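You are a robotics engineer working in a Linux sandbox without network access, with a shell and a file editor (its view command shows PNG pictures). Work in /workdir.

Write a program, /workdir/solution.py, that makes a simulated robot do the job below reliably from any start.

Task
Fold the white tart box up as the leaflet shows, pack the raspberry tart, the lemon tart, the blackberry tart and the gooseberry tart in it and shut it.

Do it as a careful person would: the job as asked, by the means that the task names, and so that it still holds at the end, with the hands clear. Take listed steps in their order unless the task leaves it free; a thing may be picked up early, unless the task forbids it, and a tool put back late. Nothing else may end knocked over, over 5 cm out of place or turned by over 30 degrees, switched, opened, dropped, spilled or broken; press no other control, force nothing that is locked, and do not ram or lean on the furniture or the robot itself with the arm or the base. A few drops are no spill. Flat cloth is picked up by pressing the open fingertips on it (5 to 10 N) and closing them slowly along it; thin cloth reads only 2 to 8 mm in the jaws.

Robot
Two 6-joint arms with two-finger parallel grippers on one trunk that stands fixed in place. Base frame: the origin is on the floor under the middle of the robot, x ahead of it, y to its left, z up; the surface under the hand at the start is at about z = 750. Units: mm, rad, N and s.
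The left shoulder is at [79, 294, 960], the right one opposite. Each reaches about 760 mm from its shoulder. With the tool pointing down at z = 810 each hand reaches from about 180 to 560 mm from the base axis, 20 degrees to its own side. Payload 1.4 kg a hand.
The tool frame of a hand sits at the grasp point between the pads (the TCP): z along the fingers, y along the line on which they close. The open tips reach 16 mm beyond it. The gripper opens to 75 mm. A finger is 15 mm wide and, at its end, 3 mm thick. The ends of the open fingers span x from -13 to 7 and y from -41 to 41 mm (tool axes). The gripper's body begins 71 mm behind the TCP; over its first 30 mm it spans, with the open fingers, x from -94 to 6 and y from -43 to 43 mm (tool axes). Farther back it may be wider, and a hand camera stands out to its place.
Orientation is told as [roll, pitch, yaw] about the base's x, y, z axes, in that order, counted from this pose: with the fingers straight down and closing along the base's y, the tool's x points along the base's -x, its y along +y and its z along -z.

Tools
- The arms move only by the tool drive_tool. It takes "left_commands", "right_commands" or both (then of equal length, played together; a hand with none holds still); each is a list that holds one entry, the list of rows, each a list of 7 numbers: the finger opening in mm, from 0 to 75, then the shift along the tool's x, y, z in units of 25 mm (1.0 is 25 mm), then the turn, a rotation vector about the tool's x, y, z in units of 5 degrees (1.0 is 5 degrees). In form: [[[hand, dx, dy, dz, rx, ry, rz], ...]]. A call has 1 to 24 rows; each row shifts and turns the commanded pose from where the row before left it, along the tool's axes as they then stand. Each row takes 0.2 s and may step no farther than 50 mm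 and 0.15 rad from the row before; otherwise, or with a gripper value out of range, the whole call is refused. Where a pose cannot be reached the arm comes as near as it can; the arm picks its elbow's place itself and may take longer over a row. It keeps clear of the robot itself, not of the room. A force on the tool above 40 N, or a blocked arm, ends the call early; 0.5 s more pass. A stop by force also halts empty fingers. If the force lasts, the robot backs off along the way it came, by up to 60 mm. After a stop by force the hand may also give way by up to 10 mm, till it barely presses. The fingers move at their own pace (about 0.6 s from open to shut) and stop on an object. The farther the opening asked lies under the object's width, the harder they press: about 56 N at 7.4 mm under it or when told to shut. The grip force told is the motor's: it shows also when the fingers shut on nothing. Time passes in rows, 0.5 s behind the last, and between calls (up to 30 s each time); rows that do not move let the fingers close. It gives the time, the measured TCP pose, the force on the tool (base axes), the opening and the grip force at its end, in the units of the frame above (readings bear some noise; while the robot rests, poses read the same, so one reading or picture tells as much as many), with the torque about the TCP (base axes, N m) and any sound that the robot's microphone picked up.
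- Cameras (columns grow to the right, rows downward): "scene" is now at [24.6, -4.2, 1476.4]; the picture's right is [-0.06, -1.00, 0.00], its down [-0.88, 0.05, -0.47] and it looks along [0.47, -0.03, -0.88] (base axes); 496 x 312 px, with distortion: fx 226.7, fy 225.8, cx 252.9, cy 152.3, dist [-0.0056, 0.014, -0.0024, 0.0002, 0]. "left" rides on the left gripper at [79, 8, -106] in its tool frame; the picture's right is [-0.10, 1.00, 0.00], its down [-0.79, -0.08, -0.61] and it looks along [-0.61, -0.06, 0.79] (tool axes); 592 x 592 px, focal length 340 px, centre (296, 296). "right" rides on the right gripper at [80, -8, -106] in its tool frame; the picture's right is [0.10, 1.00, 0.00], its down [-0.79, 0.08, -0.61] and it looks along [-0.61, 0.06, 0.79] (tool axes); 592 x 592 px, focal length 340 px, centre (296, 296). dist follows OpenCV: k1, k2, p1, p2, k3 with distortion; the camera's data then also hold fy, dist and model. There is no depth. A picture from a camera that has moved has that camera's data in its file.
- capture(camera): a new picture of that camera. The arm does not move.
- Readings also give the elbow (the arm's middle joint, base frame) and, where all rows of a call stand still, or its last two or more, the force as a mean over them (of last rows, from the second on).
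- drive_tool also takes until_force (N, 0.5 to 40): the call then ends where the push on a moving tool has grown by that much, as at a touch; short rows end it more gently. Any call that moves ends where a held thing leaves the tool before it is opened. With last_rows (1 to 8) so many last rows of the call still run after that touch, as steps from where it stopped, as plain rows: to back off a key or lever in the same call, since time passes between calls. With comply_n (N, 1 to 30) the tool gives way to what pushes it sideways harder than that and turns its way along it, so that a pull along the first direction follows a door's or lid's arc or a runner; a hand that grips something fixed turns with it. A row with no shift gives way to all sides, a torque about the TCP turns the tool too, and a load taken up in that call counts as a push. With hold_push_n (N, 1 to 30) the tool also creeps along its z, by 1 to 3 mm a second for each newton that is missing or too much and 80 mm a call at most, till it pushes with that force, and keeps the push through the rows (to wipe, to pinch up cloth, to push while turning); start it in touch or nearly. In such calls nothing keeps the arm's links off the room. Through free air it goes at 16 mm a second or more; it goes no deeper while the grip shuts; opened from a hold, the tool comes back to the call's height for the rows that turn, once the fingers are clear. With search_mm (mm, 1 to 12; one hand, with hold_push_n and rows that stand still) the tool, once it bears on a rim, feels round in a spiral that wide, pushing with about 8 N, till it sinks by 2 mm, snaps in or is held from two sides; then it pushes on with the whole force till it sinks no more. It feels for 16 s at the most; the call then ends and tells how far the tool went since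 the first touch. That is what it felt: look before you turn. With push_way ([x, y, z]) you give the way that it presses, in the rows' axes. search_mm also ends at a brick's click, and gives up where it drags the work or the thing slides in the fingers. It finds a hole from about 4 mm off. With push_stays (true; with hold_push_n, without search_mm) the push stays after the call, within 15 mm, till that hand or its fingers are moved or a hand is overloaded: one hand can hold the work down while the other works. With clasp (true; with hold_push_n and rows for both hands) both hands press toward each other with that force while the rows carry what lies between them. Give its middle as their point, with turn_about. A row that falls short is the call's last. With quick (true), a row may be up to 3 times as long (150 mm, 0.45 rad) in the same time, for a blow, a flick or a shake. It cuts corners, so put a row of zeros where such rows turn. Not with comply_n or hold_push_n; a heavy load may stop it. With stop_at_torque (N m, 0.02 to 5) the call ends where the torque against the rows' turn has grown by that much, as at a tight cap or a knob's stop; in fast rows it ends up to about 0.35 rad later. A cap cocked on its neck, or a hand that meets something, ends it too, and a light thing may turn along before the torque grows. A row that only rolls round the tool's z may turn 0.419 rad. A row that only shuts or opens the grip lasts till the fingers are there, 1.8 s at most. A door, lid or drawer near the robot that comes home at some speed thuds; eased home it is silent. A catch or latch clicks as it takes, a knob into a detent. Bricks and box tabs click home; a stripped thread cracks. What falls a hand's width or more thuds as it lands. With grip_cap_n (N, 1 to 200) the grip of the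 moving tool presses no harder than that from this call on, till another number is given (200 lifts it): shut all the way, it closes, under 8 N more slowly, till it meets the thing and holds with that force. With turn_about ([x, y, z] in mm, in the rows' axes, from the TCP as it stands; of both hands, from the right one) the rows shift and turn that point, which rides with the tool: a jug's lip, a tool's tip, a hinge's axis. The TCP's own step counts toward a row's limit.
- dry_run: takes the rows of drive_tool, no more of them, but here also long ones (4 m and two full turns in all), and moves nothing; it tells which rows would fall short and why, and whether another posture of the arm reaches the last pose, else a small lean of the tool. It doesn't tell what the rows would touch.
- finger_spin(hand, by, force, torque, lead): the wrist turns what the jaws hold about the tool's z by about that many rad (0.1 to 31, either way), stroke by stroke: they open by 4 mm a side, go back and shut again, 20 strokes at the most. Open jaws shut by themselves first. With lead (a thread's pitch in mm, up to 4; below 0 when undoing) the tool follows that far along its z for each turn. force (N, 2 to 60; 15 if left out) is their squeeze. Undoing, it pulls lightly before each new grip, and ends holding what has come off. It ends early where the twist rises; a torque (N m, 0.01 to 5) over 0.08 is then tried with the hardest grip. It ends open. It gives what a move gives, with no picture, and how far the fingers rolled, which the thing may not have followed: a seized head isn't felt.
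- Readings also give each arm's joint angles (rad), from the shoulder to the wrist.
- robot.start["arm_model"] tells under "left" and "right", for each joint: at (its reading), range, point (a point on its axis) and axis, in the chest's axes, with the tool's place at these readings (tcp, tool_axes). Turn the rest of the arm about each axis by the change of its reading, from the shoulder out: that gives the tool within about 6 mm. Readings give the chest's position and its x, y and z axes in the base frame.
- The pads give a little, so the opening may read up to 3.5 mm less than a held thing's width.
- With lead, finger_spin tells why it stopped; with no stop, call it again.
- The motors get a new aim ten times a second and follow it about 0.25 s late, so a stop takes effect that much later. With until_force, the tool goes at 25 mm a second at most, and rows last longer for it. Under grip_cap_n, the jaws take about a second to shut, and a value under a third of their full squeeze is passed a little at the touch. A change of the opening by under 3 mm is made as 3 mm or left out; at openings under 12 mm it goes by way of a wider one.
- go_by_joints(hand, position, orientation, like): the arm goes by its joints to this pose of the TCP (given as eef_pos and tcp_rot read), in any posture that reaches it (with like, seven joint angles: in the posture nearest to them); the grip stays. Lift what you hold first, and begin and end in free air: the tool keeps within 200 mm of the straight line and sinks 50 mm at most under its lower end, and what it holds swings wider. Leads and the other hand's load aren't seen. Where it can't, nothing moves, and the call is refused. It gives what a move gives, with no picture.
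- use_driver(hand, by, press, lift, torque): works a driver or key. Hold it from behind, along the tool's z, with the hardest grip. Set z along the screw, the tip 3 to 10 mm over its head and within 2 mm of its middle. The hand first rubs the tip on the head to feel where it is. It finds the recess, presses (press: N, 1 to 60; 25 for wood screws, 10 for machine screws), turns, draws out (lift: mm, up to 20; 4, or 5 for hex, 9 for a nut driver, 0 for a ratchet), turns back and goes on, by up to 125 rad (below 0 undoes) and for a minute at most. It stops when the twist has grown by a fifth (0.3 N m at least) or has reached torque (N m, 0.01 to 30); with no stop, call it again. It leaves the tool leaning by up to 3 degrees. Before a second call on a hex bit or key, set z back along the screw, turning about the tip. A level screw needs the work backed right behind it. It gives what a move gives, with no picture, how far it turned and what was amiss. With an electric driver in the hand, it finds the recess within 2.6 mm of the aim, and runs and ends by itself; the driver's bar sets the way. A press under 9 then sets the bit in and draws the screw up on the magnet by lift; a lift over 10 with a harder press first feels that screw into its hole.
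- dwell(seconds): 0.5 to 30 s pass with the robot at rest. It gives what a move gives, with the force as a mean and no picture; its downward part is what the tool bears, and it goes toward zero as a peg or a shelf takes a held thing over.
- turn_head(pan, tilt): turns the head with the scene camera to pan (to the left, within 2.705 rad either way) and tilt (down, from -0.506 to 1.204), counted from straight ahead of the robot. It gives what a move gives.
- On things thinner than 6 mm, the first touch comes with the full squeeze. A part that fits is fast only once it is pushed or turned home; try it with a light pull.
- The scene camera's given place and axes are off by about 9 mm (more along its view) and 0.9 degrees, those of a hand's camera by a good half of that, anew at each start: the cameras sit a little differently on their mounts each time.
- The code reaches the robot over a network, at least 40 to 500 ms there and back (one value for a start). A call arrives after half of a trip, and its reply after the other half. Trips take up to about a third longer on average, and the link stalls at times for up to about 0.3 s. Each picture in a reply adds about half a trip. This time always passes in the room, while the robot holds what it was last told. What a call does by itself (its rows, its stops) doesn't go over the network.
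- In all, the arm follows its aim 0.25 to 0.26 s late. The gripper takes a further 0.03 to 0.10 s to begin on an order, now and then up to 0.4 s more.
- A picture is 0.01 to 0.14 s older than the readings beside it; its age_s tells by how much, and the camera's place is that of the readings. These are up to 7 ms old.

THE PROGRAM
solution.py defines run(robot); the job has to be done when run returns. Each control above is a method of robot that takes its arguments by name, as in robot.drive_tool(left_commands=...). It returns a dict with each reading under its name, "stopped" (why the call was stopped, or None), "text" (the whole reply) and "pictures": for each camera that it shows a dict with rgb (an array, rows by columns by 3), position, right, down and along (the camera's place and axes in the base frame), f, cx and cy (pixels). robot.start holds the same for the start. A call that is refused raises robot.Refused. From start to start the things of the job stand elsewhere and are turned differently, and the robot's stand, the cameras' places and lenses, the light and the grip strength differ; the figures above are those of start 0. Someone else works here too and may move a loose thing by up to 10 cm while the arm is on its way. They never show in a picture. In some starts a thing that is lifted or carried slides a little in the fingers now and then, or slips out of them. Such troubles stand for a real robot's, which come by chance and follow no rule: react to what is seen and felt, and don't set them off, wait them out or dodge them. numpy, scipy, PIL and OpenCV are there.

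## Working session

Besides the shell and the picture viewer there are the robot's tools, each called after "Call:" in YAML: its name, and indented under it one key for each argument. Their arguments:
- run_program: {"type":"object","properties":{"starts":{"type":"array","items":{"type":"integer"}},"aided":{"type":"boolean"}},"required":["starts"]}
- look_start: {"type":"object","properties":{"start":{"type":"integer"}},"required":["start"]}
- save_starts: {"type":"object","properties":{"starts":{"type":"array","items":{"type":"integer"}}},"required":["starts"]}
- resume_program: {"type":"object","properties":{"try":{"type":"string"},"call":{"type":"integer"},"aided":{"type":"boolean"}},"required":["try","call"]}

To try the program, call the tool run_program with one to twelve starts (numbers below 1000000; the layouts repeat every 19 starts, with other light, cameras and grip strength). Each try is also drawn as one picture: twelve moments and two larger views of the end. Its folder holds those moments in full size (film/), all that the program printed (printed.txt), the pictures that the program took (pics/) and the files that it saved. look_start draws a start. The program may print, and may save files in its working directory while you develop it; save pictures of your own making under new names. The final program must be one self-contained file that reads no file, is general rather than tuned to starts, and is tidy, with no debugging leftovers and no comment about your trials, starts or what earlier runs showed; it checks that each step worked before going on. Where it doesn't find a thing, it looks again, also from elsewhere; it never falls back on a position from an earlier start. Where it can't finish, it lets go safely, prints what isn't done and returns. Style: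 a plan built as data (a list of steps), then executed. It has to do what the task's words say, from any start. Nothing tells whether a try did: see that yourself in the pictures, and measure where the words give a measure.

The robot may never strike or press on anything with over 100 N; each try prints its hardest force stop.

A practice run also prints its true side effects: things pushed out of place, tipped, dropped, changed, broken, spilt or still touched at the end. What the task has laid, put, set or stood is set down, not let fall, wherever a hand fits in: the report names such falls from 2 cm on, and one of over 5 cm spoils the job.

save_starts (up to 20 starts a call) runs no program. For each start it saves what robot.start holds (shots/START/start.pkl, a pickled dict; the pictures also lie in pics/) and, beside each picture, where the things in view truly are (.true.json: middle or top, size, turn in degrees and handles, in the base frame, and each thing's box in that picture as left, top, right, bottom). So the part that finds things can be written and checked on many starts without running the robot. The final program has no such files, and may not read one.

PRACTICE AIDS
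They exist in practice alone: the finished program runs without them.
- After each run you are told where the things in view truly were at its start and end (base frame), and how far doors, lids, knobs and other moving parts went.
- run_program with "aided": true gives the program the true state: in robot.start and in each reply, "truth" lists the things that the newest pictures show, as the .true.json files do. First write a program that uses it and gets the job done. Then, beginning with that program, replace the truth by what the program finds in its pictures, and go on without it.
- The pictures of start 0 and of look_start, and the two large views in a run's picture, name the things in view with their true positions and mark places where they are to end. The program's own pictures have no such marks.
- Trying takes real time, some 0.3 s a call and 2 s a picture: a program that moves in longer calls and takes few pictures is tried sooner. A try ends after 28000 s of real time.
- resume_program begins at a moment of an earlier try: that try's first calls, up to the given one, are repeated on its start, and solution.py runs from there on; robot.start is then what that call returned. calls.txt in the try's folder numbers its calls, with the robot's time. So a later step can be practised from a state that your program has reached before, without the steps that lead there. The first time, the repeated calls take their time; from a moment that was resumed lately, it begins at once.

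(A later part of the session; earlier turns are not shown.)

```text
truly, at the end (base frame, mm): white tart box middle [360.0, -307.0, 751.0], turned 162.0 degrees; raspberry tart middle [509.0, 110.0, 763.0], turned -177.0 degrees; white tart box inside top [360.0, -309.0, 753.0], turned 162.0 degrees; lemon tart middle [423.0, 105.0, 763.0], turned -177.0 degrees; blackberry tart middle [513.0, 24.0, 763.0], turned -177.0 degrees; gooseberry tart middle [427.0, 19.0, 763.0], turned -177.0 degrees; white tart box right back ear middle [220.0, -383.0, 751.0], turned to 0.0 degrees (shut 90.0, open 0.0); white tart box back wall middle [325.0, -418.0, 751.0], turned to -0.0 degrees (shut 90.0, open 0.0); white tart box right lid wing middle [194.0, -496.0, 751.0], turned to 0.0 degrees (shut 90.0, open 0.0); white tart box right side middle [255.0, -273.0, 751.0], turned to 0.0 degrees (shut 90.0, open 0.0); white tart box lid middle [291.0, -523.0, 751.0], turned to 0.0 degrees (shut 90.0, open 0.0); white tart box left back ear middle [431.0, -451.0, 751.0], turned to 0.0 degrees (shut 90.0, open 0.0); white tart box left lid wing middle [386.0, -557.0, 751.0], turned to 0.0 degrees (shut 90.0, open 0.0); white tart box lid flap middle [259.0, -625.0, 751.0], turned to 0.0 degrees (shut 90.0, open 0.0); white tart box left side middle [466.0, -341.0, 751.0], turned to 0.0 degrees (shut 90.0, open 0.0); white tart box right front ear middle [291.0, -161.0, 751.0], turned to -0.0 degrees (shut 90.0, open 0.0)
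truly, parts that move: white tart box front wall turns from 90 (shut) to 0 (open) degrees: -0 at the start, -0 to -0 on the way, -0 at the end; white tart box wall top turns from 90 (shut) to 0 (open) degrees: -0 at the start, -0 to -0 on the way, -0 at the end; white tart box right front ear turns from 90 (shut) to 0 (open) degrees: -0 at the start, -0 to -0 on the way, -0 at the end; white tart box inner wall turns from 90 (shut) to 0 (open) degrees: 0 at the start, 0 to 0 on the way, 0 at the end; white tart box right side turns from 90 (shut) to 0 (open) degrees: 0 at the start, 0 to 0 on the way, 0 at the end; white tart box left front ear turns from 90 (shut) to 0 (open) degrees: -0 at the start, -0 to -0 on the way, -0 at the end; white tart box left side turns from 90 (shut) to 0 (open) degrees: 0 at the start, 0 to 0 on the way, 0 at the end; white tart box back wall turns from 90 (shut) to 0 (open) degrees: -0 at the start, -0 to -0 on the way, -0 at the end
The box is folded, packed and shut.

start 12: the program ran to its end; ended at 64 s after 34 calls; force stops 0; side effects: none; picture: runs/113_start12/film.png
truly, at the start (base frame, mm): white tart box middle [417.0, -142.0, 751.0], turned 159.0 degrees; raspberry tart middle [462.0, 159.0, 763.0], turned 96.0 degrees; lemon tart middle [452.0, 244.0, 763.0], turned 96.0 degrees; blackberry tart middle [376.0, 149.0, 763.0], turned 96.0 degrees; gooseberry tart middle [367.0, 235.0, 763.0], turned 96.0 degrees; white tart box right side middle [313.0, -102.0, 751.0], turned to 0.0 degrees (shut 90.0, open 0.0); small baking sheet middle [414.0, 197.0, 755.0], turned 96.0 degrees; white tart box right front ear middle [355.0, 8.0, 751.0], turned to -0.0 degrees (shut 90.0, open 0.0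); white tart box right back ear middle [272.0, -210.0, 751.0], turned to 0.0 degrees (shut 90.0, open 0.0); white tart box front wall middle [459.0, -33.0, 751.0], turned to -0.0 degrees (shut 90.0, open 0.0); white tart box wall top middle [469.0, -7.0, 751.0], turned to -0.0 degrees (shut 90.0, open 0.0); white tart box inner wall middle [478.0, 19.0, 751.0], turned to 0.0 degrees (shut 90.0, open 0.0); white tart box back wall middle [376.0, -250.0, 751.0], turned to -0.0 degrees (shut 90.0, open 0.0); white tart box right lid wing middle [240.0, -321.0, 751.0], turned to 0.0 degrees (shut 90.0, open 0.0); white tart box left side middle [521.0, -181.0, 751.0], turned to 0.0 degrees (shut 90.0, open 0.0); white tart box left front ear middle [563.0, -71.0, 751.0], turned to -0.0 degrees (shut 90.0, open 0.0)
truly, at the end (base frame, mm): white tart box middle [417.0, -142.0, 751.0], turned 159.0 degrees; raspberry tart middle [462.0, 159.0, 763.0], turned 96.0 degrees; white tart box inside top [417.0, -143.0, 753.0], turned 159.0 degrees; lemon tart middle [452.0, 244.0, 763.0], turned 96.0 degrees; blackberry tart middle [376.0, 149.0, 763.0], turned 96.0 degrees; gooseberry tart middle [367.0, 235.0, 763.0], turned 96.0 degrees; white tart box right lid wing middle [240.0, -321.0, 751.0], turned to 0.0 degrees (shut 90.0, open 0.0); white tart box lid flap middle [298.0, -453.0, 751.0], turned to 0.0 degrees (shut 90.0, open 0.0); white tart box lid middle [336.0, -354.0, 751.0], turned to 0.0 degrees (shut 90.0, open 0.0); white tart box right back ear middle [272.0, -210.0, 751.0], turned to 0.0 degrees (shut 90.0, open 0.0); white tart box left lid wing middle [430.0, -393.0, 751.0], turned to 0.0 degrees (shut 90.0, open 0.0); white tart box back wall middle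 [376.0, -250.0, 751.0], turned to -0.0 degrees (shut 90.0, open 0.0); small baking sheet middle [414.0, 197.0, 755.0], turned 96.0 degrees; white tart box left back ear middle [480.0, -289.0, 751.0], turned to 0.0 degrees (shut 90.0, open 0.0); white tart box right side middle [313.0, -102.0, 751.0], turned to 0.0 degrees (shut 90.0, open 0.0); white tart box left side middle [521.0, -181.0, 751.0], turned to 0.0 degrees (shut 90.0, open 0.0)
truly, parts that move: white tart box right side turns from 90 (shut) to 0 (open) degrees: 0 at the start, 0 to 0 on the way, 0 at the end; white tart box right front ear turns from 90 (shut) to 0 (open) degrees: -0 at the start, -0 to -0 on the way, -0 at the end; white tart box right back ear turns from 90 (shut) to 0 (open) degrees: 0 at the start, 0 to 0 on the way, 0 at the end; white tart box front wall turns from 90 (shut) to 0 (open) degrees: -0 at the start, -0 to -0 on the way, -0 at the end; white tart box wall top turns from 90 (shut) to 0 (open) degrees: -0 at the start, -0 to -0 on the way, -0 at the end; white tart box inner wall turns from 90 (shut) to 0 (open) degrees: 0 at the start, 0 to 0 on the way, 0 at the end; white tart box back wall turns from 90 (shut) to 0 (open) degrees: -0 at the start, -0 to -0 on the way, -0 at the end; white tart box right lid wing turns from 90 (shut) to 0 (open) degrees: 0 at the start, 0 to 0 on the way, 0 at the end
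The box is folded, packed and shut.

start 13: the program ran to its end; ended at 70 s after 34 calls; force stops 0; side effects: none; picture: runs/113_start13/film.png
truly, at the start (base frame, mm): white tart box middle [407.0, -90.0, 751.0], turned -174.0 degrees; raspberry tart middle [389.0, 283.0, 763.0], turned -57.0 degrees; white tart box inside top [407.0, -92.0, 753.0], turned -174.0 degrees; lemon tart middle [436.0, 210.0, 763.0], turned -57.0 degrees; blackberry tart middle [462.0, 329.0, 763.0], turned -57.0 degrees; gooseberry tart middle [508.0, 256.0, 763.0], turned -57.0 degrees; white tart box right side middle [296.0, -101.0, 751.0], turned to 0.0 degrees (shut 90.0, open 0.0); white tart box right front ear middle [285.0, 16.0, 751.0], turned to -0.0 degrees (shut 90.0, open 0.0); white tart box front wall middle [396.0, 26.0, 751.0], turned to -0.0 degrees (shut 90.0, open 0.0); white tart box wall top middle [393.0, 53.0, 751.0], turned to -0.0 degrees (shut 90.0, open 0.0); small baking sheet middle [449.0, 270.0, 755.0], turned -57.0 degrees; white tart box inner wall middle [390.0, 81.0, 751.0], turned to 0.0 degrees (shut 90.0, open 0.0); white tart box right back ear middle [308.0, -216.0, 751.0], turned to 0.0 degrees (shut 90.0, open 0.0); white tart box back wall middle [418.0, -206.0, 751.0], turned to -0.0 degrees (shut 90.0, open 0.0); white tart box left side middle [518.0, -79.0, 751.0], turned to 0.0 degrees (shut 90.0, open 0.0); white tart box left front ear middle [506.0, 38.0, 751.0], turned to -0.0 degrees (shut 90.0, open 0.0)
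truly, at the end (base frame, mm): white tart box middle [407.0, -90.0, 751.0], turned -174.0 degrees; raspberry tart middle [389.0, 283.0, 763.0], turned -57.0 degrees; white tart box inside top [407.0, -92.0, 753.0], turned -174.0 degrees; lemon tart middle [436.0, 210.0, 763.0], turned -57.0 degrees; blackberry tart middle [462.0, 329.0, 763.0], turned -57.0 degrees; gooseberry tart middle [508.0, 256.0, 763.0], turned -57.0 degrees; white tart box right lid wing middle [329.0, -329.0, 751.0], turned to 0.0 degrees (shut 90.0, open 0.0); white tart box right back ear middle [308.0, -216.0, 751.0], turned to 0.0 degrees (shut 90.0, open 0.0); white tart box lid flap middle [440.0, -422.0, 751.0], turned to 0.0 degrees (shut 90.0, open 0.0); white tart box lid middle [429.0, -316.0, 751.0], turned to 0.0 degrees (shut 90.0, open 0.0); small baking sheet middle [449.0, 270.0, 755.0], turned -57.0 degrees; white tart box back wall middle [418.0, -206.0, 751.0], turned to -0.0 degrees (shut 90.0, open 0.0); white tart box right side middle [296.0, -101.0, 751.0], turned to 0.0 degrees (shut 90.0, open 0.0); white tart box left lid wing middle [530.0, -310.0, 751.0], turned to 0.0 degrees (shut 90.0, open 0.0); white tart box inner wall middle [390.0, 81.0, 751.0], turned to 0.0 degrees (shut 90.0, open 0.0); white tart box left back ear middle [529.0, -195.0, 751.0], turned to 0.0 degrees (shut 90.0, open 0.0)
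truly, parts that move: white tart box right side turns from 90 (shut) to 0 (open) degrees: 0 at the start, 0 to 0 on the way, 0 at the end; white tart box right front ear turns from 90 (shut) to 0 (open) degrees: -0 at the start, -0 to -0 on the way, -0 at the end; white tart box front wall turns from 90 (shut) to 0 (open) degrees: -0 at the start, -0 to -0 on the way, -0 at the end; white tart box wall top turns from 90 (shut) to 0 (open) degrees: -0 at the start, -0 to -0 on the way, -0 at the end; white tart box inner wall turns from 90 (shut) to 0 (open) degrees: 0 at the start, 0 to 0 on the way, 0 at the end; white tart box right back ear turns from 90 (shut) to 0 (open) degrees: 0 at the start, 0 to 0 on the way, 0 at the end; white tart box back wall turns from 90 (shut) to 0 (open) degrees: -0 at the start, -0 to -0 on the way, -0 at the end; white tart box left side turns from 90 (shut) to 0 (open) degrees: 0 at the start, 0 to 0 on the way, 0 at the end
The box is folded, packed and shut.

start 15: the program ran to its end; ended at 60 s after 34 calls; force stops 0; side effects: none; picture: runs/113_start15/film.png
truly, at the start (base frame, mm): white tart box middle [446.0, -288.0, 751.0], turned -176.0 degrees; raspberry tart middle [290.0, 58.0, 763.0], turned -29.0 degrees; white tart box inside top [446.0, -290.0, 753.0], turned -176.0 degrees; lemon tart middle [365.0, 16.0, 763.0], turned -29.0 degrees; blackberry tart middle [331.0, 133.0, 763.0], turned -29.0 degrees; gooseberry tart middle [406.0, 92.0, 763.0], turned -29.0 degrees; small baking sheet middle [348.0, 75.0, 755.0], turned -29.0 degrees; white tart box right side middle [335.0, -297.0, 751.0], turned to 0.0 degrees (shut 90.0, open 0.0); white tart box right front ear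 middle [326.0, -180.0, 751.0], turned to -0.0 degrees (shut 90.0, open 0.0); white tart box inner wall middle [433.0, -117.0, 751.0], turned to 0.0 degrees (shut 90.0, open 0.0); white tart box front wall middle [437.0, -173.0, 751.0], turned to -0.0 degrees (shut 90.0, open 0.0); white tart box wall top middle [435.0, -145.0, 751.0], turned to -0.0 degrees (shut 90.0, open 0.0); white tart box right back ear middle [344.0, -412.0, 751.0], turned to 0.0 degrees (shut 90.0, open 0.0); white tart box back wall middle [455.0, -404.0, 751.0], turned to -0.0 degrees (shut 90.0, open 0.0); white tart box left side middle [557.0, -280.0, 751.0], turned to 0.0 degrees (shut 90.0, open 0.0); white tart box left front ear middle [548.0, -163.0, 751.0], turned to -0.0 degrees (shut 90.0, open 0.0)
truly, at the end (base frame, mm): white tart box middle [446.0, -288.0, 751.0], turned -176.0 degrees; raspberry tart middle [290.0, 58.0, 763.0], turned -29.0 degrees; white tart box inside top [446.0, -290.0, 753.0], turned -176.0 degrees; lemon tart middle [365.0, 16.0, 763.0], turned -29.0 degrees; blackberry tart middle [331.0, 133.0, 763.0], turned -29.0 degrees; gooseberry tart middle [406.0, 92.0, 763.0], turned -29.0 degrees; white tart box right back ear middle [344.0, -412.0, 751.0], turned to 0.0 degrees (shut 90.0, open 0.0); white tart box right side middle [335.0, -297.0, 751.0], turned to 0.0 degrees (shut 90.0, open 0.0); white tart box right lid wing middle [362.0, -526.0, 751.0], turned to 0.0 degrees (shut 90.0, open 0.0); white tart box back wall middle [455.0, -404.0, 751.0], turned to -0.0 degrees (shut 90.0, open 0.0); white tart box right front ear middle [326.0, -180.0, 751.0], turned to -0.0 degrees (shut 90.0, open 0.0); white tart box lid middle [463.0, -515.0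, 751.0], turned to 0.0 degrees (shut 90.0, open 0.0); white tart box front wall middle [437.0, -173.0, 751.0], turned to -0.0 degrees (shut 90.0, open 0.0); white tart box lid flap middle [471.0, -621.0, 751.0], turned to 0.0 degrees (shut 90.0, open 0.0); white tart box wall top middle [435.0, -145.0, 751.0], turned to -0.0 degrees (shut 90.0, open 0.0); white tart box left back ear middle [565.0, -396.0, 751.0], turned to 0.0 degrees (shut 90.0, open 0.0)
truly, parts that move: white tart box right side turns from 90 (shut) to 0 (open) degrees: 0 at the start, 0 to 0 on the way, 0 at the end; white tart box right front ear turns from 90 (shut) to 0 (open) degrees: -0 at the start, -0 to -0 on the way, -0 at the end; white tart box inner wall turns from 90 (shut) to 0 (open) degrees: 0 at the start, 0 to 0 on the way, 0 at the end; white tart box front wall turns from 90 (shut) to 0 (open) degrees: -0 at the start, -0 to -0 on the way, -0 at the end; white tart box wall top turns from 90 (shut) to 0 (open) degrees: -0 at the start, -0 to -0 on the way, -0 at the end; white tart box right back ear turns from 90 (shut) to 0 (open) degrees: 0 at the start, 0 to 0 on the way, 0 at the end; white tart box back wall turns from 90 (shut) to 0 (open) degrees: -0 at the start, -0 to -0 on the way, -0 at the end; white tart box left side turns from 90 (shut) to 0 (open) degrees: 0 at the start, 0 to 0 on the way, 0 at the end
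The box is folded, packed and shut.

start 16: the program ran to its end; ended at 56 s after 34 calls; force stops 0; side effects: none; picture: runs/113_start16/film.png
truly, at the start (base frame, mm): white tart box middle [296.0, -219.0, 751.0], turned 164.0 degrees; raspberry tart middle [491.0, 167.0, 763.0], turned -167.0 degrees; white tart box inside top [296.0, -220.0, 753.0], turned 164.0 degrees; lemon tart middle [407.0, 148.0, 763.0], turned -167.0 degrees; blackberry tart middle [511.0, 84.0, 763.0], turned -167.0 degrees; gooseberry tart middle [427.0, 64.0, 763.0], turned -167.0 degrees; white tart box right front ear middle [221.0, -76.0, 751.0], turned to -0.0 degrees (shut 90.0, open 0.0); white tart box front wall middle [327.0, -107.0, 751.0], turned to -0.0 degrees (shut 90.0, open 0.0); white tart box wall top middle [335.0, -80.0, 751.0], turned to -0.0 degrees (shut 90.0, open 0.0); white tart box inner wall middle [342.0, -53.0, 751.0], turned to 0.0 degrees (shut 90.0, open 0.0); white tart box right side middle [189.0, -189.0, 751.0], turned to 0.0 degrees (shut 90.0, open 0.0); white tart box left front ear middle [435.0, -135.0, 751.0], turned to -0.0 degrees (shut 90.0, open 0.0); white tart box left side middle [403.0, -248.0, 751.0], turned to 0.0 degrees (shut 90.0, open 0.0); white tart box right back ear middle [158.0, -301.0, 751.0], turned to 0.0 degrees (shut 90.0, open 0.0); white tart box back wall middle [265.0, -331.0, 751.0], turned to -0.0 degrees (shut 90.0, open 0.0); white tart box left back ear middle [372.0, -360.0, 751.0], turned to 0.0 degrees (shut 90.0, open 0.0)
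truly, at the end (base frame, mm): white tart box middle [296.0, -219.0, 751.0], turned 164.0 degrees; raspberry tart middle [491.0, 167.0, 763.0], turned -167.0 degrees; white tart box inside top [296.0, -220.0, 753.0], turned 164.0 degrees; lemon tart middle [407.0, 148.0, 763.0], turned -167.0 degrees; blackberry tart middle [511.0, 84.0, 763.0], turned -167.0 degrees; gooseberry tart middle [427.0, 64.0, 763.0], turned -167.0 degrees; white tart box lid middle [235.0, -438.0, 751.0], turned to 0.0 degrees (shut 90.0, open 0.0); white tart box back wall middle [265.0, -331.0, 751.0], turned to -0.0 degrees (shut 90.0, open 0.0); white tart box right lid wing middle [137.0, -414.0, 751.0], turned to 0.0 degrees (shut 90.0, open 0.0); white tart box left lid wing middle [332.0, -468.0, 751.0], turned to 0.0 degrees (shut 90.0, open 0.0); white tart box right back ear middle [158.0, -301.0, 751.0], turned to 0.0 degrees (shut 90.0, open 0.0); white tart box lid flap middle [207.0, -540.0, 751.0], turned to 0.0 degrees (shut 90.0, open 0.0); white tart box left back ear middle [372.0, -360.0, 751.0], turned to 0.0 degrees (shut 90.0, open 0.0); white tart box right side middle [189.0, -189.0, 751.0], turned to 0.0 degrees (shut 90.0, open 0.0); white tart box left side middle [403.0, -248.0, 751.0], turned to 0.0 degrees (shut 90.0, open 0.0); white tart box front wall middle [327.0, -107.0, 751.0], turned to -0.0 degrees (shut 90.0, open 0.0)
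truly, parts that move: white tart box right front ear turns from 90 (shut) to 0 (open) degrees: -0 at the start, -0 to -0 on the way, -0 at the end; white tart box front wall turns from 90 (shut) to 0 (open) degrees: -0 at the start, -0 to -0 on the way, -0 at the end; white tart box wall top turns from 90 (shut) to 0 (open) degrees: -0 at the start, -0 to -0 on the way, -0 at the end; white tart box inner wall turns from 90 (shut) to 0 (open) degrees: 0 at the start, 0 to 0 on the way, 0 at the end; white tart box right side turns from 90 (shut) to 0 (open) degrees: 0 at the start, 0 to 0 on the way, 0 at the end; white tart box left front ear turns from 90 (shut) to 0 (open) degrees: -0 at the start, -0 to -0 on the way, -0 at the end; white tart box left side turns from 90 (shut) to 0 (open) degrees: 0 at the start, 0 to 0 on the way, 0 at the end; white tart box right back ear turns from 90 (shut) to 0 (open) degrees: 0 at the start, 0 to 0 on the way, 0 at the end
The box is folded, packed and shut.

start 17: the program ran to its end; ended at 81 s after 35 calls; force stops 0; side effects: none; picture: runs/113_start17/film.png
truly, at the start (base frame, mm): white tart box middle [457.0, -79.0, 751.0], turned -172.0 degrees; raspberry tart middle [543.0, 308.0, 763.0], turned -175.0 degrees; white tart box inside top [457.0, -81.0, 753.0], turned -172.0 degrees; lemon tart middle [458.0, 300.0, 763.0], turned -175.0 degrees; blackberry tart middle [551.0, 222.0, 763.0], turned -175.0 degrees; gooseberry tart middle [465.0, 215.0, 763.0], turned -175.0 degrees; white tart box right side middle [347.0, -95.0, 751.0], turned to 0.0 degrees (shut 90.0, open 0.0); white tart box right front ear middle [330.0, 21.0, 751.0], turned to -0.0 degrees (shut 90.0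, open 0.0); white tart box right back ear middle [364.0, -210.0, 751.0], turned to 0.0 degrees (shut 90.0, open 0.0); white tart box front wall middle [440.0, 36.0, 751.0], turned to -0.0 degrees (shut 90.0, open 0.0); white tart box wall top middle [436.0, 64.0, 751.0], turned to -0.0 degrees (shut 90.0, open 0.0); white tart box back wall middle [474.0, -194.0, 751.0], turned to -0.0 degrees (shut 90.0, open 0.0); white tart box inner wall middle [432.0, 91.0, 751.0], turned to 0.0 degrees (shut 90.0, open 0.0); small baking sheet middle [504.0, 261.0, 755.0], turned -175.0 degrees; white tart box left side middle [567.0, -63.0, 751.0], turned to 0.0 degrees (shut 90.0, open 0.0); white tart box right lid wing middle [391.0, -322.0, 751.0], turned to 0.0 degrees (shut 90.0, open 0.0)
truly, at the end (base frame, mm): white tart box middle [457.0, -79.0, 751.0], turned -172.0 degrees; raspberry tart middle [543.0, 308.0, 763.0], turned -175.0 degrees; white tart box inside top [457.0, -81.0, 753.0], turned -172.0 degrees; lemon tart middle [458.0, 300.0, 763.0], turned -175.0 degrees; blackberry tart middle [551.0, 222.0, 763.0], turned -175.0 degrees; gooseberry tart middle [465.0, 215.0, 763.0], turned -175.0 degrees; white tart box right lid wing middle [391.0, -322.0, 751.0], turned to 0.0 degrees (shut 90.0, open 0.0); white tart box right back ear middle [364.0, -210.0, 751.0], turned to 0.0 degrees (shut 90.0, open 0.0); white tart box lid flap middle [506.0, -409.0, 751.0], turned to 0.0 degrees (shut 90.0, open 0.0); white tart box lid middle [490.0, -304.0, 751.0], turned to 0.0 degrees (shut 90.0, open 0.0); small baking sheet middle [504.0, 261.0, 755.0], turned -175.0 degrees; white tart box back wall middle [474.0, -194.0, 751.0], turned to -0.0 degrees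 (shut 90.0, open 0.0); white tart box right side middle [347.0, -95.0, 751.0], turned to 0.0 degrees (shut 90.0, open 0.0); white tart box inner wall middle [432.0, 91.0, 751.0], turned to 0.0 degrees (shut 90.0, open 0.0); white tart box right front ear middle [330.0, 21.0, 751.0], turned to -0.0 degrees (shut 90.0, open 0.0); white tart box wall top middle [436.0, 64.0, 751.0], turned to -0.0 degrees (shut 90.0, open 0.0)
truly, parts that move: white tart box right side turns from 90 (shut) to 0 (open) degrees: 0 at the start, 0 to 0 on the way, 0 at the end; white tart box right front ear turns from 90 (shut) to 0 (open) degrees: -0 at the start, -0 to -0 on the way, -0 at the end; white tart box right back ear turns from 90 (shut) to 0 (open) degrees: 0 at the start, 0 to 0 on the way, 0 at the end; white tart box front wall turns from 90 (shut) to 0 (open) degrees: -0 at the start, -0 to -0 on the way, -0 at the end; white tart box wall top turns from 90 (shut) to 0 (open) degrees: -0 at the start, -0 to -0 on the way, -0 at the end; white tart box back wall turns from 90 (shut) to 0 (open) degrees: -0 at the start, -0 to -0 on the way, -0 at the end; white tart box inner wall turns from 90 (shut) to 0 (open) degrees: 0 at the start, 0 to 0 on the way, 0 at the end; white tart box left side turns from 90 (shut) to 0 (open) degrees: 0 at the start, 0 to 0 on the way, 0 at the end
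The box is folded, packed and shut.

start 18: the program ran to its end; ended at 44 s after 32 calls; force stops 0; side effects: none; picture: runs/113_start18/film.png
truly, at the start (base frame, mm): white tart box middle [332.0, -243.0, 751.0], turned 168.0 degrees; raspberry tart middle [230.0, 67.0, 763.0], turned -16.0 degrees; white tart box inside top [332.0, -245.0, 753.0], turned 168.0 degrees; lemon tart middle [313.0, 44.0, 763.0], turned -16.0 degrees; blackberry tart middle [253.0, 150.0, 763.0], turned -16.0 degrees; gooseberry tart middle [336.0, 127.0, 763.0], turned -16.0 degrees; white tart box front wall middle [356.0, -129.0, 751.0], turned to -0.0 degrees (shut 90.0, open 0.0); white tart box wall top middle [362.0, -102.0, 751.0], turned to -0.0 degrees (shut 90.0, open 0.0); white tart box left side middle [441.0, -266.0, 751.0], turned to 0.0 degrees (shut 90.0, open 0.0); white tart box left front ear middle [465.0, -151.0, 751.0], turned to -0.0 degrees (shut 90.0, open 0.0); white tart box inner wall middle [367.0, -75.0, 751.0], turned to 0.0 degrees (shut 90.0, open 0.0); small baking sheet middle [283.0, 97.0, 755.0], turned -16.0 degrees; white tart box right side middle [224.0, -220.0, 751.0], turned to 0.0 degrees (shut 90.0, open 0.0); white tart box right front ear middle [248.0, -105.0, 751.0], turned to -0.0 degrees (shut 90.0, open 0.0); white tart box back wall middle [309.0, -357.0, 751.0], turned to -0.0 degrees (shut 90.0, open 0.0); tart box leaflet middle [613.0, -284.0, 883.0], turned -87.0 degrees
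truly, at the end (base frame, mm): white tart box middle [332.0, -243.0, 751.0], turned 168.0 degrees; raspberry tart middle [230.0, 67.0, 763.0], turned -16.0 degrees; white tart box inside top [332.0, -245.0, 753.0], turned 168.0 degrees; lemon tart middle [313.0, 44.0, 763.0], turned -16.0 degrees; blackberry tart middle [253.0, 150.0, 763.0], turned -16.0 degrees; gooseberry tart middle [336.0, 127.0, 763.0], turned -16.0 degrees; white tart box right lid wing middle [186.0, -448.0, 751.0], turned to 0.0 degrees (shut 90.0, open 0.0); white tart box right back ear middle [200.0, -334.0, 751.0], turned to 0.0 degrees (shut 90.0, open 0.0); white tart box lid middle [286.0, -465.0, 751.0], turned to 0.0 degrees (shut 90.0, open 0.0); white tart box back wall middle [309.0, -357.0, 751.0], turned to -0.0 degrees (shut 90.0, open 0.0); white tart box lid flap middle [264.0, -570.0, 751.0], turned to 0.0 degrees (shut 90.0, open 0.0); white tart box left lid wing middle [384.0, -489.0, 751.0], turned to 0.0 degrees (shut 90.0, open 0.0); white tart box right side middle [224.0, -220.0, 751.0], turned to 0.0 degrees (shut 90.0, open 0.0); white tart box left back ear middle [417.0, -379.0, 751.0], turned to 0.0 degrees (shut 90.0, open 0.0); white tart box left side middle [441.0, -266.0, 751.0], turned to 0.0 degrees (shut 90.0, open 0.0); white tart box right front ear middle [248.0, -105.0, 751.0], turned to -0.0 degrees (shut 90.0, open 0.0)
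truly, parts that move: white tart box front wall turns from 90 (shut) to 0 (open) degrees: -0 at the start, -0 to -0 on the way, -0 at the end; white tart box wall top turns from 90 (shut) to 0 (open) degrees: -0 at the start, -0 to -0 on the way, -0 at the end; white tart box left side turns from 90 (shut) to 0 (open) degrees: 0 at the start, 0 to 0 on the way, 0 at the end; white tart box left front ear turns from 90 (shut) to 0 (open) degrees: -0 at the start, -0 to -0 on the way, -0 at the end; white tart box inner wall turns from 90 (shut) to 0 (open) degrees: 0 at the start, 0 to 0 on the way, 0 at the end; white tart box right side turns from 90 (shut) to 0 (open) degrees: 0 at the start, 0 to 0 on the way, 0 at the end; white tart box right front ear turns from 90 (shut) to 0 (open) degrees: -0 at the start, -0 to -0 on the way, -0 at the end; white tart box back wall turns from 90 (shut) to 0 (open) degrees: -0 at the start, -0 to -0 on the way, -0 at the end
find the blank and the tarts: the blank and the four tarts are not all to be seen
find the blank and the tarts: the blank and the four tarts are not all to be seen
find the blank and the tarts: the blank and the four tarts are not all to be seen
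find the blank and the tarts: the blank and the four tarts are not all to be seen
find the blank and the tarts: the blank and the four tarts are not all to be seen
Not done: find the blank and the tarts; learn the arms' errors
```

```bash
cd /workdir; for s in 4 6 7 8 10 11 12 13 15 16 17 18; do echo "-- $s $(grep -E '^(!|\?|\* fit_e|\* find_t)' runs/113_start$s/log.txt | uniq | head -5 | sed 's/\* find_tarts//; s/\* fit_errors moved//; s/tipsTrue//g' | cut -c1-95 | tr '\n' '|')"; done; (for r in 113/4 113/6 113/7 113/8 113/10 113/11 113/12 113/13 113/15 113/16 113/17 111/1 111/2 111/0 111/5 095/3 095/14 095/9; do echo $r; done | xargs -P 2 -I{} sh -c 'Q=1 python3 dry.py {} 2 > dry/$(echo {} | cut -d/ -f2).txt 2>&1' &) ; python3 ov.py 113/18 4,6,8 450 full
```

```text
-- 4  r[-14,-10] l[-14,-14] b[-1,-4] g[-9,-14] sheet[498,300] |[-5,12,0] err[-13.9   3.9  -0.1] left n6 rms0.7  right n6 rms1.2  | r[-20,2] l[-23,-2] b[-7,5] g[-15,-2] sheet[490,309] |!! The box is folded, packed and shut.|
-- 6  r[3,-2] l[0,-1] b[6,-1] g[3,-1] sheet[471,47] |[-13,8,0] err[-4.   5.5  0.6] left n6 rms0.9  right n5 rms0.8  | r[-9,4] l[-9,5] b[-6,5] g[-6,5] sheet[460,54] |!! The box is folded, packed and shut.|
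-- 7  r[-17,-9] l[-19,-13] b[-16,-11] g[-15,-12] sheet[309,161] |[24,4,0] err[ 7.1 -0.8 -0.2] left n4 rms1.3  right n6 rms1.2  | r[7,-3] l[5,-4] b[8,-2] g[6,-3] sheet[329,169] |!! The box is folded, packed and shut.|
-- 8  r[-1,2] l[-2,-1] b[-1,1] g[1,4] sheet[434,291] |[-7,-11,-1] err[-4.  -2.9 -0.2] left n4 rms0.9  right n6 rms1.4  | r[-7,-10] l[-5,-7] b[-7,-8] g[-5,-5] sheet[423,284] |!! The box is folded, packed and shut.|
-- 10  r[19,4] l[20,3] b[21,5] g[22,3] sheet[474,291] |[15,-4,2] err[4.3 3.8 0.4] left n6 rms0.9  right n6 rms1.5  | r[1,4] l[-4,3] b[-3,-1] g[-2,3] sheet[449,288] |!! The box is folded, packed and shut.|
-- 11  r[4,7] l[6,9] b[3,9] g[5,11] sheet[496,100] |[-19,-6,0] err[-5.2  0.1  0.1] left n6 rms0.8  right n6 rms0.7  | r[-8,-2] l[-9,-3] b[-12,-3] g[-7,-1] sheet[482,85] |!! The box is folded, packed and shut.|
-- 12  r[-24,-9] l[-26,-10] b[-25,-5] g[-22,-7] sheet[404,204] |[16,16,1] err[-1.   9.8  1.3] left n5 rms1.0  right n6 rms1.3  | r[-9,9] l[-11,8] b[-10,7] g[-10,5] sheet[420,217] |!! The box is folded, packed and shut.|
-- 13  r[13,2] l[11,3] b[9,1] g[11,2] sheet[482,297] |[-16,-4,0] err[-13.8   0.7  -0.3] left n6 rms1.4  right n6 rms1.7  | r[-14,-4] l[-16,0] b[-18,-5] g[-19,-1] sheet[451,291] |!! The box is folded, packed and shut.|
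-- 15  r[-5,2] l[-8,5] b[-7,2] g[-7,4] sheet[262,90] |[-10,-19,-2] err[  0.3 -10.6  -1.1] left n4 rms0.6  right n6 rms0.7  | r[1,-10] l[1,-10] b[2,-10] g[5,-11] sheet[361,87] |!! The box is folded, packed and shut.|
-- 16  r[-11,-2] l[-8,-1] b[-16,-3] g[-7,2] sheet[473,139] |[4,0,1] err[-1.2  1.8  0.5] left n6 rms0.8  right n6 rms0.7  | r[-5,-2] l[-2,-1] b[-7,-3] g[-1,2] sheet[478,139] |!! The box is folded, packed and shut.|
-- 17  r[3,-2] l[7,0] b[16,3] g[12,4] sheet[536,288] |[13,4,2] err[ 3.1 12.8  2.8] left n6 rms0.8  right n6 rms1.4  | r[-15,10] l[-11,9] b[-5,15] g[-6,13] sheet[513,298] |!! The box is folded, packed and shut.|
-- 18  l[-13,-8] b[-34,-87] g[-9,-4] sheet[282,113] | l[-10,-5] b[-31,-87] g[-6,-4] sheet[281,115] | l[-10,-8] b[-34,-90] g[-6,-7] sheet[283,111] |!! find the blank and the tarts: the blank and the four tarts are not all to be seen| l[-13,-8] b[-34,-87] g[-9,-4] sheet[282,113] |
```

View /workdir/v/a.png

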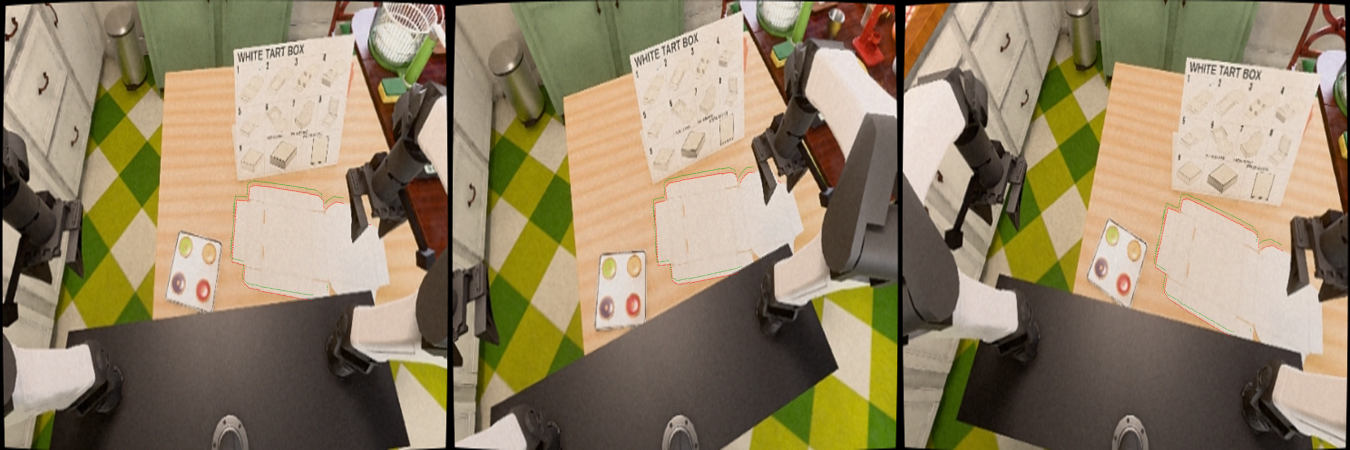

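```bash
cd /workdir; ls dry/; ps aux | grep dry.py | head -5; wc -l dry/*.txt; wc -l fin/*
```

```text
0.txt
1.txt
10.txt
11.txt
12.txt
13.txt
15.txt
16.txt
17.txt
18.txt
2.txt
4.txt
5.txt
6.txt
7.txt
8.txt
agent    19505  0.0  0.0   3660  2420 ?        S    16:13   0:00 xargs -P 2 -I{} sh -c Q=1 python3 dry.py {} 2 > dry/$(echo {} | cut -d/ -f2).txt 2>&1
agent    19507  0.0  0.1   5260  4232 ?        S    16:13   0:00 sh -c Q=1 python3 dry.py 113/4 2 > dry/$(echo 113/4 | cut -d/ -f2).txt 2>&1
agent    19508  0.0  0.1   5260  4188 ?        S    16:13   0:00 sh -c Q=1 python3 dry.py 113/6 2 > dry/$(echo 113/6 | cut -d/ -f2).txt 2>&1
   14 dry/0.txt
    7 dry/1.txt
   10 dry/10.txt
   16 dry/11.txt
   14 dry/12.txt
   19 dry/13.txt
   25 dry/15.txt
   16 dry/16.txt
   13 dry/17.txt
   17 dry/18.txt
   32 dry/2.txt
    0 dry/4.txt
   16 dry/5.txt
    0 dry/6.txt
    9 dry/7.txt
   14 dry/8.txt
  222 total
   243 fin/1_chain.py
   137 fin/2_card.py
   327 fin/3_vision.py
   130 fin/4_room.py
   126 fin/5_arm.py
   305 fin/6_rig.py
   218 fin/7_holds.py
   842 fin/8_steps.py
    78 fin/9_plan.py
  2406 total
```

```bash
cd /workdir; cat fin/4_room.py
```

```text
def plan_grid(centre, reach, step, height):
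    """A square of level points; the first index goes along x."""
    span = spread_of(reach, step)
    x, y = np.meshgrid(centre[0] + span, centre[1] + span, indexing="ij")
    return np.dstack([x, y, np.full(x.shape, float(height))])


def opened(mask, size):
    return cv2.morphologyEx(mask.astype(np.uint8), cv2.MORPH_OPEN, np.ones((size, size), np.uint8)) > 0


def best_run(votes, inside):
    """The ends of that stretch round an index whose votes sum highest."""
    total = np.r_[0, np.cumsum(votes)]
    return total[:inside].argmin(), inside + total[inside:].argmax()


class Room:
    """A map of the table top and of what stands on it besides the box."""

    STEP = 5.0
    GROUND = plan_grid((400, -100), 750, STEP, TABLE)

    def __init__(self, view, box, shape):
        pixels, seen = view.project(self.GROUND), view.shows(self.GROUND, border=8)
        card = view.at(cv2.dilate(view.silhouette(box, shape).astype(np.uint8), np.ones((7, 7), np.uint8)), pixels) > 0
        green, blue = np.moveaxis(view.at(view.tint, pixels) - view.wood, -1, 0)
        contrast = view.white - view.wood
        plain = (np.abs(green - blue * contrast[0] / contrast[1]) < 0.1) & (blue > -0.45) & ~view.at(view.dark, pixels)
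        wood = opened(seen & plain & (cv2.medianBlur(blue, 5) < 0.42 * contrast[1]), 4)
        votes = np.select([~seen | card, wood, plain], [0.05, 1.0, -0.25], -1.0)
        row, column = self.cells(box.origin)
        right, left = best_run(votes[row - 20:row + 60].sum(0), column)
        front = best_run(votes[:, right:left].sum(1), row)[0]
        table = np.zeros(wood.shape, bool)
        table[front:, right:left] = True
        self.depth = (distance_transform_edt(table) - distance_transform_edt(~table)) * self.STEP
        self.things = opened(seen & ~wood & ~card & (self.depth > 15), 6)
        self.bare, self.obstacles = table & ~self.things & (self.GROUND[..., 0] < 800), []

    def sort_things(self, sheet, tarts):
        """Takes what lies about the baking sheet and the tarts as low and all else as tall; gives the sheet's middle."""
        def about_it(middle, reach):
            return self.things & (np.linalg.norm(self.GROUND[..., :2] - middle[:2], axis=-1) < reach)

        for _ in range(4):
            low = about_it(sheet, 150)
            sheet = self.GROUND[low].mean(0) if low.any() else sheet
        low = np.any([low] + [about_it(tart, 140) for tart in tarts if np.linalg.norm(tart - sheet) > 100], 0)
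        self.obstacles = [(distance_transform_edt(~part) * self.STEP, TABLE + height)
                          for part, height in ((low, 25), (self.things & ~low, 280)) if part.any()]
        return sheet

    def cells(self, points):
        cells = (points[..., :2] - self.GROUND[0, 0, :2]) / self.STEP + 0.5
        return tuple(np.moveaxis(np.clip(cells, 0, len(self.GROUND) - 1).astype(int), -1, 0))

    def is_wood(self, points):
        return self.bare[self.cells(points)]

    def gap(self, balls):
        """How far balls are from the things on the table."""
        gaps, cells = np.full(balls.shape[:-1], 200.0), self.cells(balls)
        for chart, top in self.obstacles:
            gaps = np.minimum(gaps, np.hypot(chart[cells], np.maximum(balls[..., 2] - top, 0)) - balls[..., 3])
        return gaps.min(-1)


TART_RADIUS, RIM = 26.5, 21.5
# Each filling's green and blue against red, counted from the white card's, and how far the light may change them.
FILLINGS = {"raspberry": ((-0.9, -1.0), (0.17, 0.15)), "lemon": ((-0.16, -0.8), (0.055, 0.3)),
            "blackberry": ((-0.45, -0.28), (0.14, 0.16)), "gooseberry": ((0.06, -0.85), (0.055, 0.25))}
Disc = namedtuple("Disc", "contrast middle tint")


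def find_discs(view, centre, reach, height):
    """Round coloured spots of a tart's size at this height, on something grey or white or on the bare table."""
    step = 2.0 if reach < 150 else 3.0
    points = plan_grid(centre, reach + 40, step, height)
    columns, rows = np.moveaxis(view.project(points).astype(np.float32), -1, 0)
    tint = np.maximum(cv2.remap(view.tint, columns, rows, cv2.INTER_LINEAR) - view.white, -1.1)
    seen, radius = view.shows(points) * 1.0, np.linalg.norm(plan_grid((0, 0), 40, step, 0), axis=-1)

    def mean(image, inner, outer):
        ring = (inner <= radius) & (radius <= outer)
        return cv2.filter2D(image, -1, ring / ring.sum(), borderType=cv2.BORDER_REPLICATE)

    def seen_mean(image, inner, outer):
        return mean(image * seen, inner, outer) / np.maximum(mean(seen, inner, outer), 0.3)

    filling = np.dstack([seen_mean(tint[..., k], 0, 15) for k in (0, 1)])
    wood, colour = view.wood - view.white, np.minimum(np.linalg.norm(tint, axis=-1), 0.7)
    strange = np.minimum(np.linalg.norm((tint - wood) * [2, 1], axis=-1), 0.5) * (colour > 0.25)
    on_grey, on_wood = (seen_mean(image, 0, 24) - seen_mean(image, 30, 38) for image in (colour, strange))
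    contrast = np.maximum(on_grey, 0.7 * on_wood * (seen_mean(colour, 30, 38) > 0.8 * np.linalg.norm(wood)))
    contrast *= (mean(seen, 0, 24) > 0.85) & (np.linalg.norm(points[..., :2] - centre[:2], axis=-1) < reach)
    discs = []
    while len(discs) < 16 and contrast.max() > 0.1:
        best = np.unravel_index(contrast.argmax(), contrast.shape)
        discs.append(Disc(contrast[best], points[best], filling[best]))
        contrast[np.linalg.norm(points - points[best], axis=-1) < 45] = 0
    return discs


def centred(view, middle):
    """The middle of a tart's top near this point, from the edges of its filling and rim, and how round they are."""
    points = plan_grid(middle, 54, 1.0, middle[2])
    columns, rows = np.moveaxis(view.project(points).astype(np.float32), -1, 0)
    image = cv2.GaussianBlur(np.log(cv2.remap(view.rgb, columns, rows, cv2.INTER_LINEAR) + np.float32(25)), (0, 0), 0.7)
    slopes = np.gradient(image, axis=0) + 1j * np.gradient(image, axis=1)
    edges = (slopes ** 2).sum(2) / ((np.abs(slopes) ** 2).sum(2) + 0.004) * view.shows(points)
    offsets = plan_grid((0, 0), 28, 1.0, 0) @ [1, 1j, 0]
    rings = np.exp(-2j * np.angle(offsets)) * np.interp(abs(offsets), (18.5, 20.7, 22.5, 24, 26, 28), (0, 1, 0, 0, 0.7, 0))
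    roundness = (cv2.filter2D(edges.real, -1, rings.real) - cv2.filter2D(edges.imag, -1, rings.imag))[28:-28, 28:-28]
    best = np.unravel_index(roundness.argmax(), roundness.shape)
    return points[28:-28, 28:-28][best], roundness[best] / abs(rings).sum()


def likeness(disc, name):
    """How much a spot looks like this tart; above zero it may be it."""
    tint, spread = FILLINGS[name]
    return min(disc.contrast, 0.35) - 0.05 * np.linalg.norm((disc.tint - tint) / spread)


def name_tarts(discs, last):
    """Shares the tarts' names out among the spots by their colour and by where they were last; gives their middles."""
    worths = np.zeros((len(FILLINGS), len(discs) + len(FILLINGS)))
    for (i, name), (k, disc) in product(enumerate(FILLINGS), enumerate(discs)):
        worths[i, k] = likeness(disc, name) - np.interp(np.linalg.norm((disc.middle - last[name])[:2]), (65, 130, 220), (0, 0.13, 0.35))
    return {name: discs[k].middle for name, k in zip(FILLINGS, linear_sum_assignment(-worths)[1]) if k < len(discs)}
```

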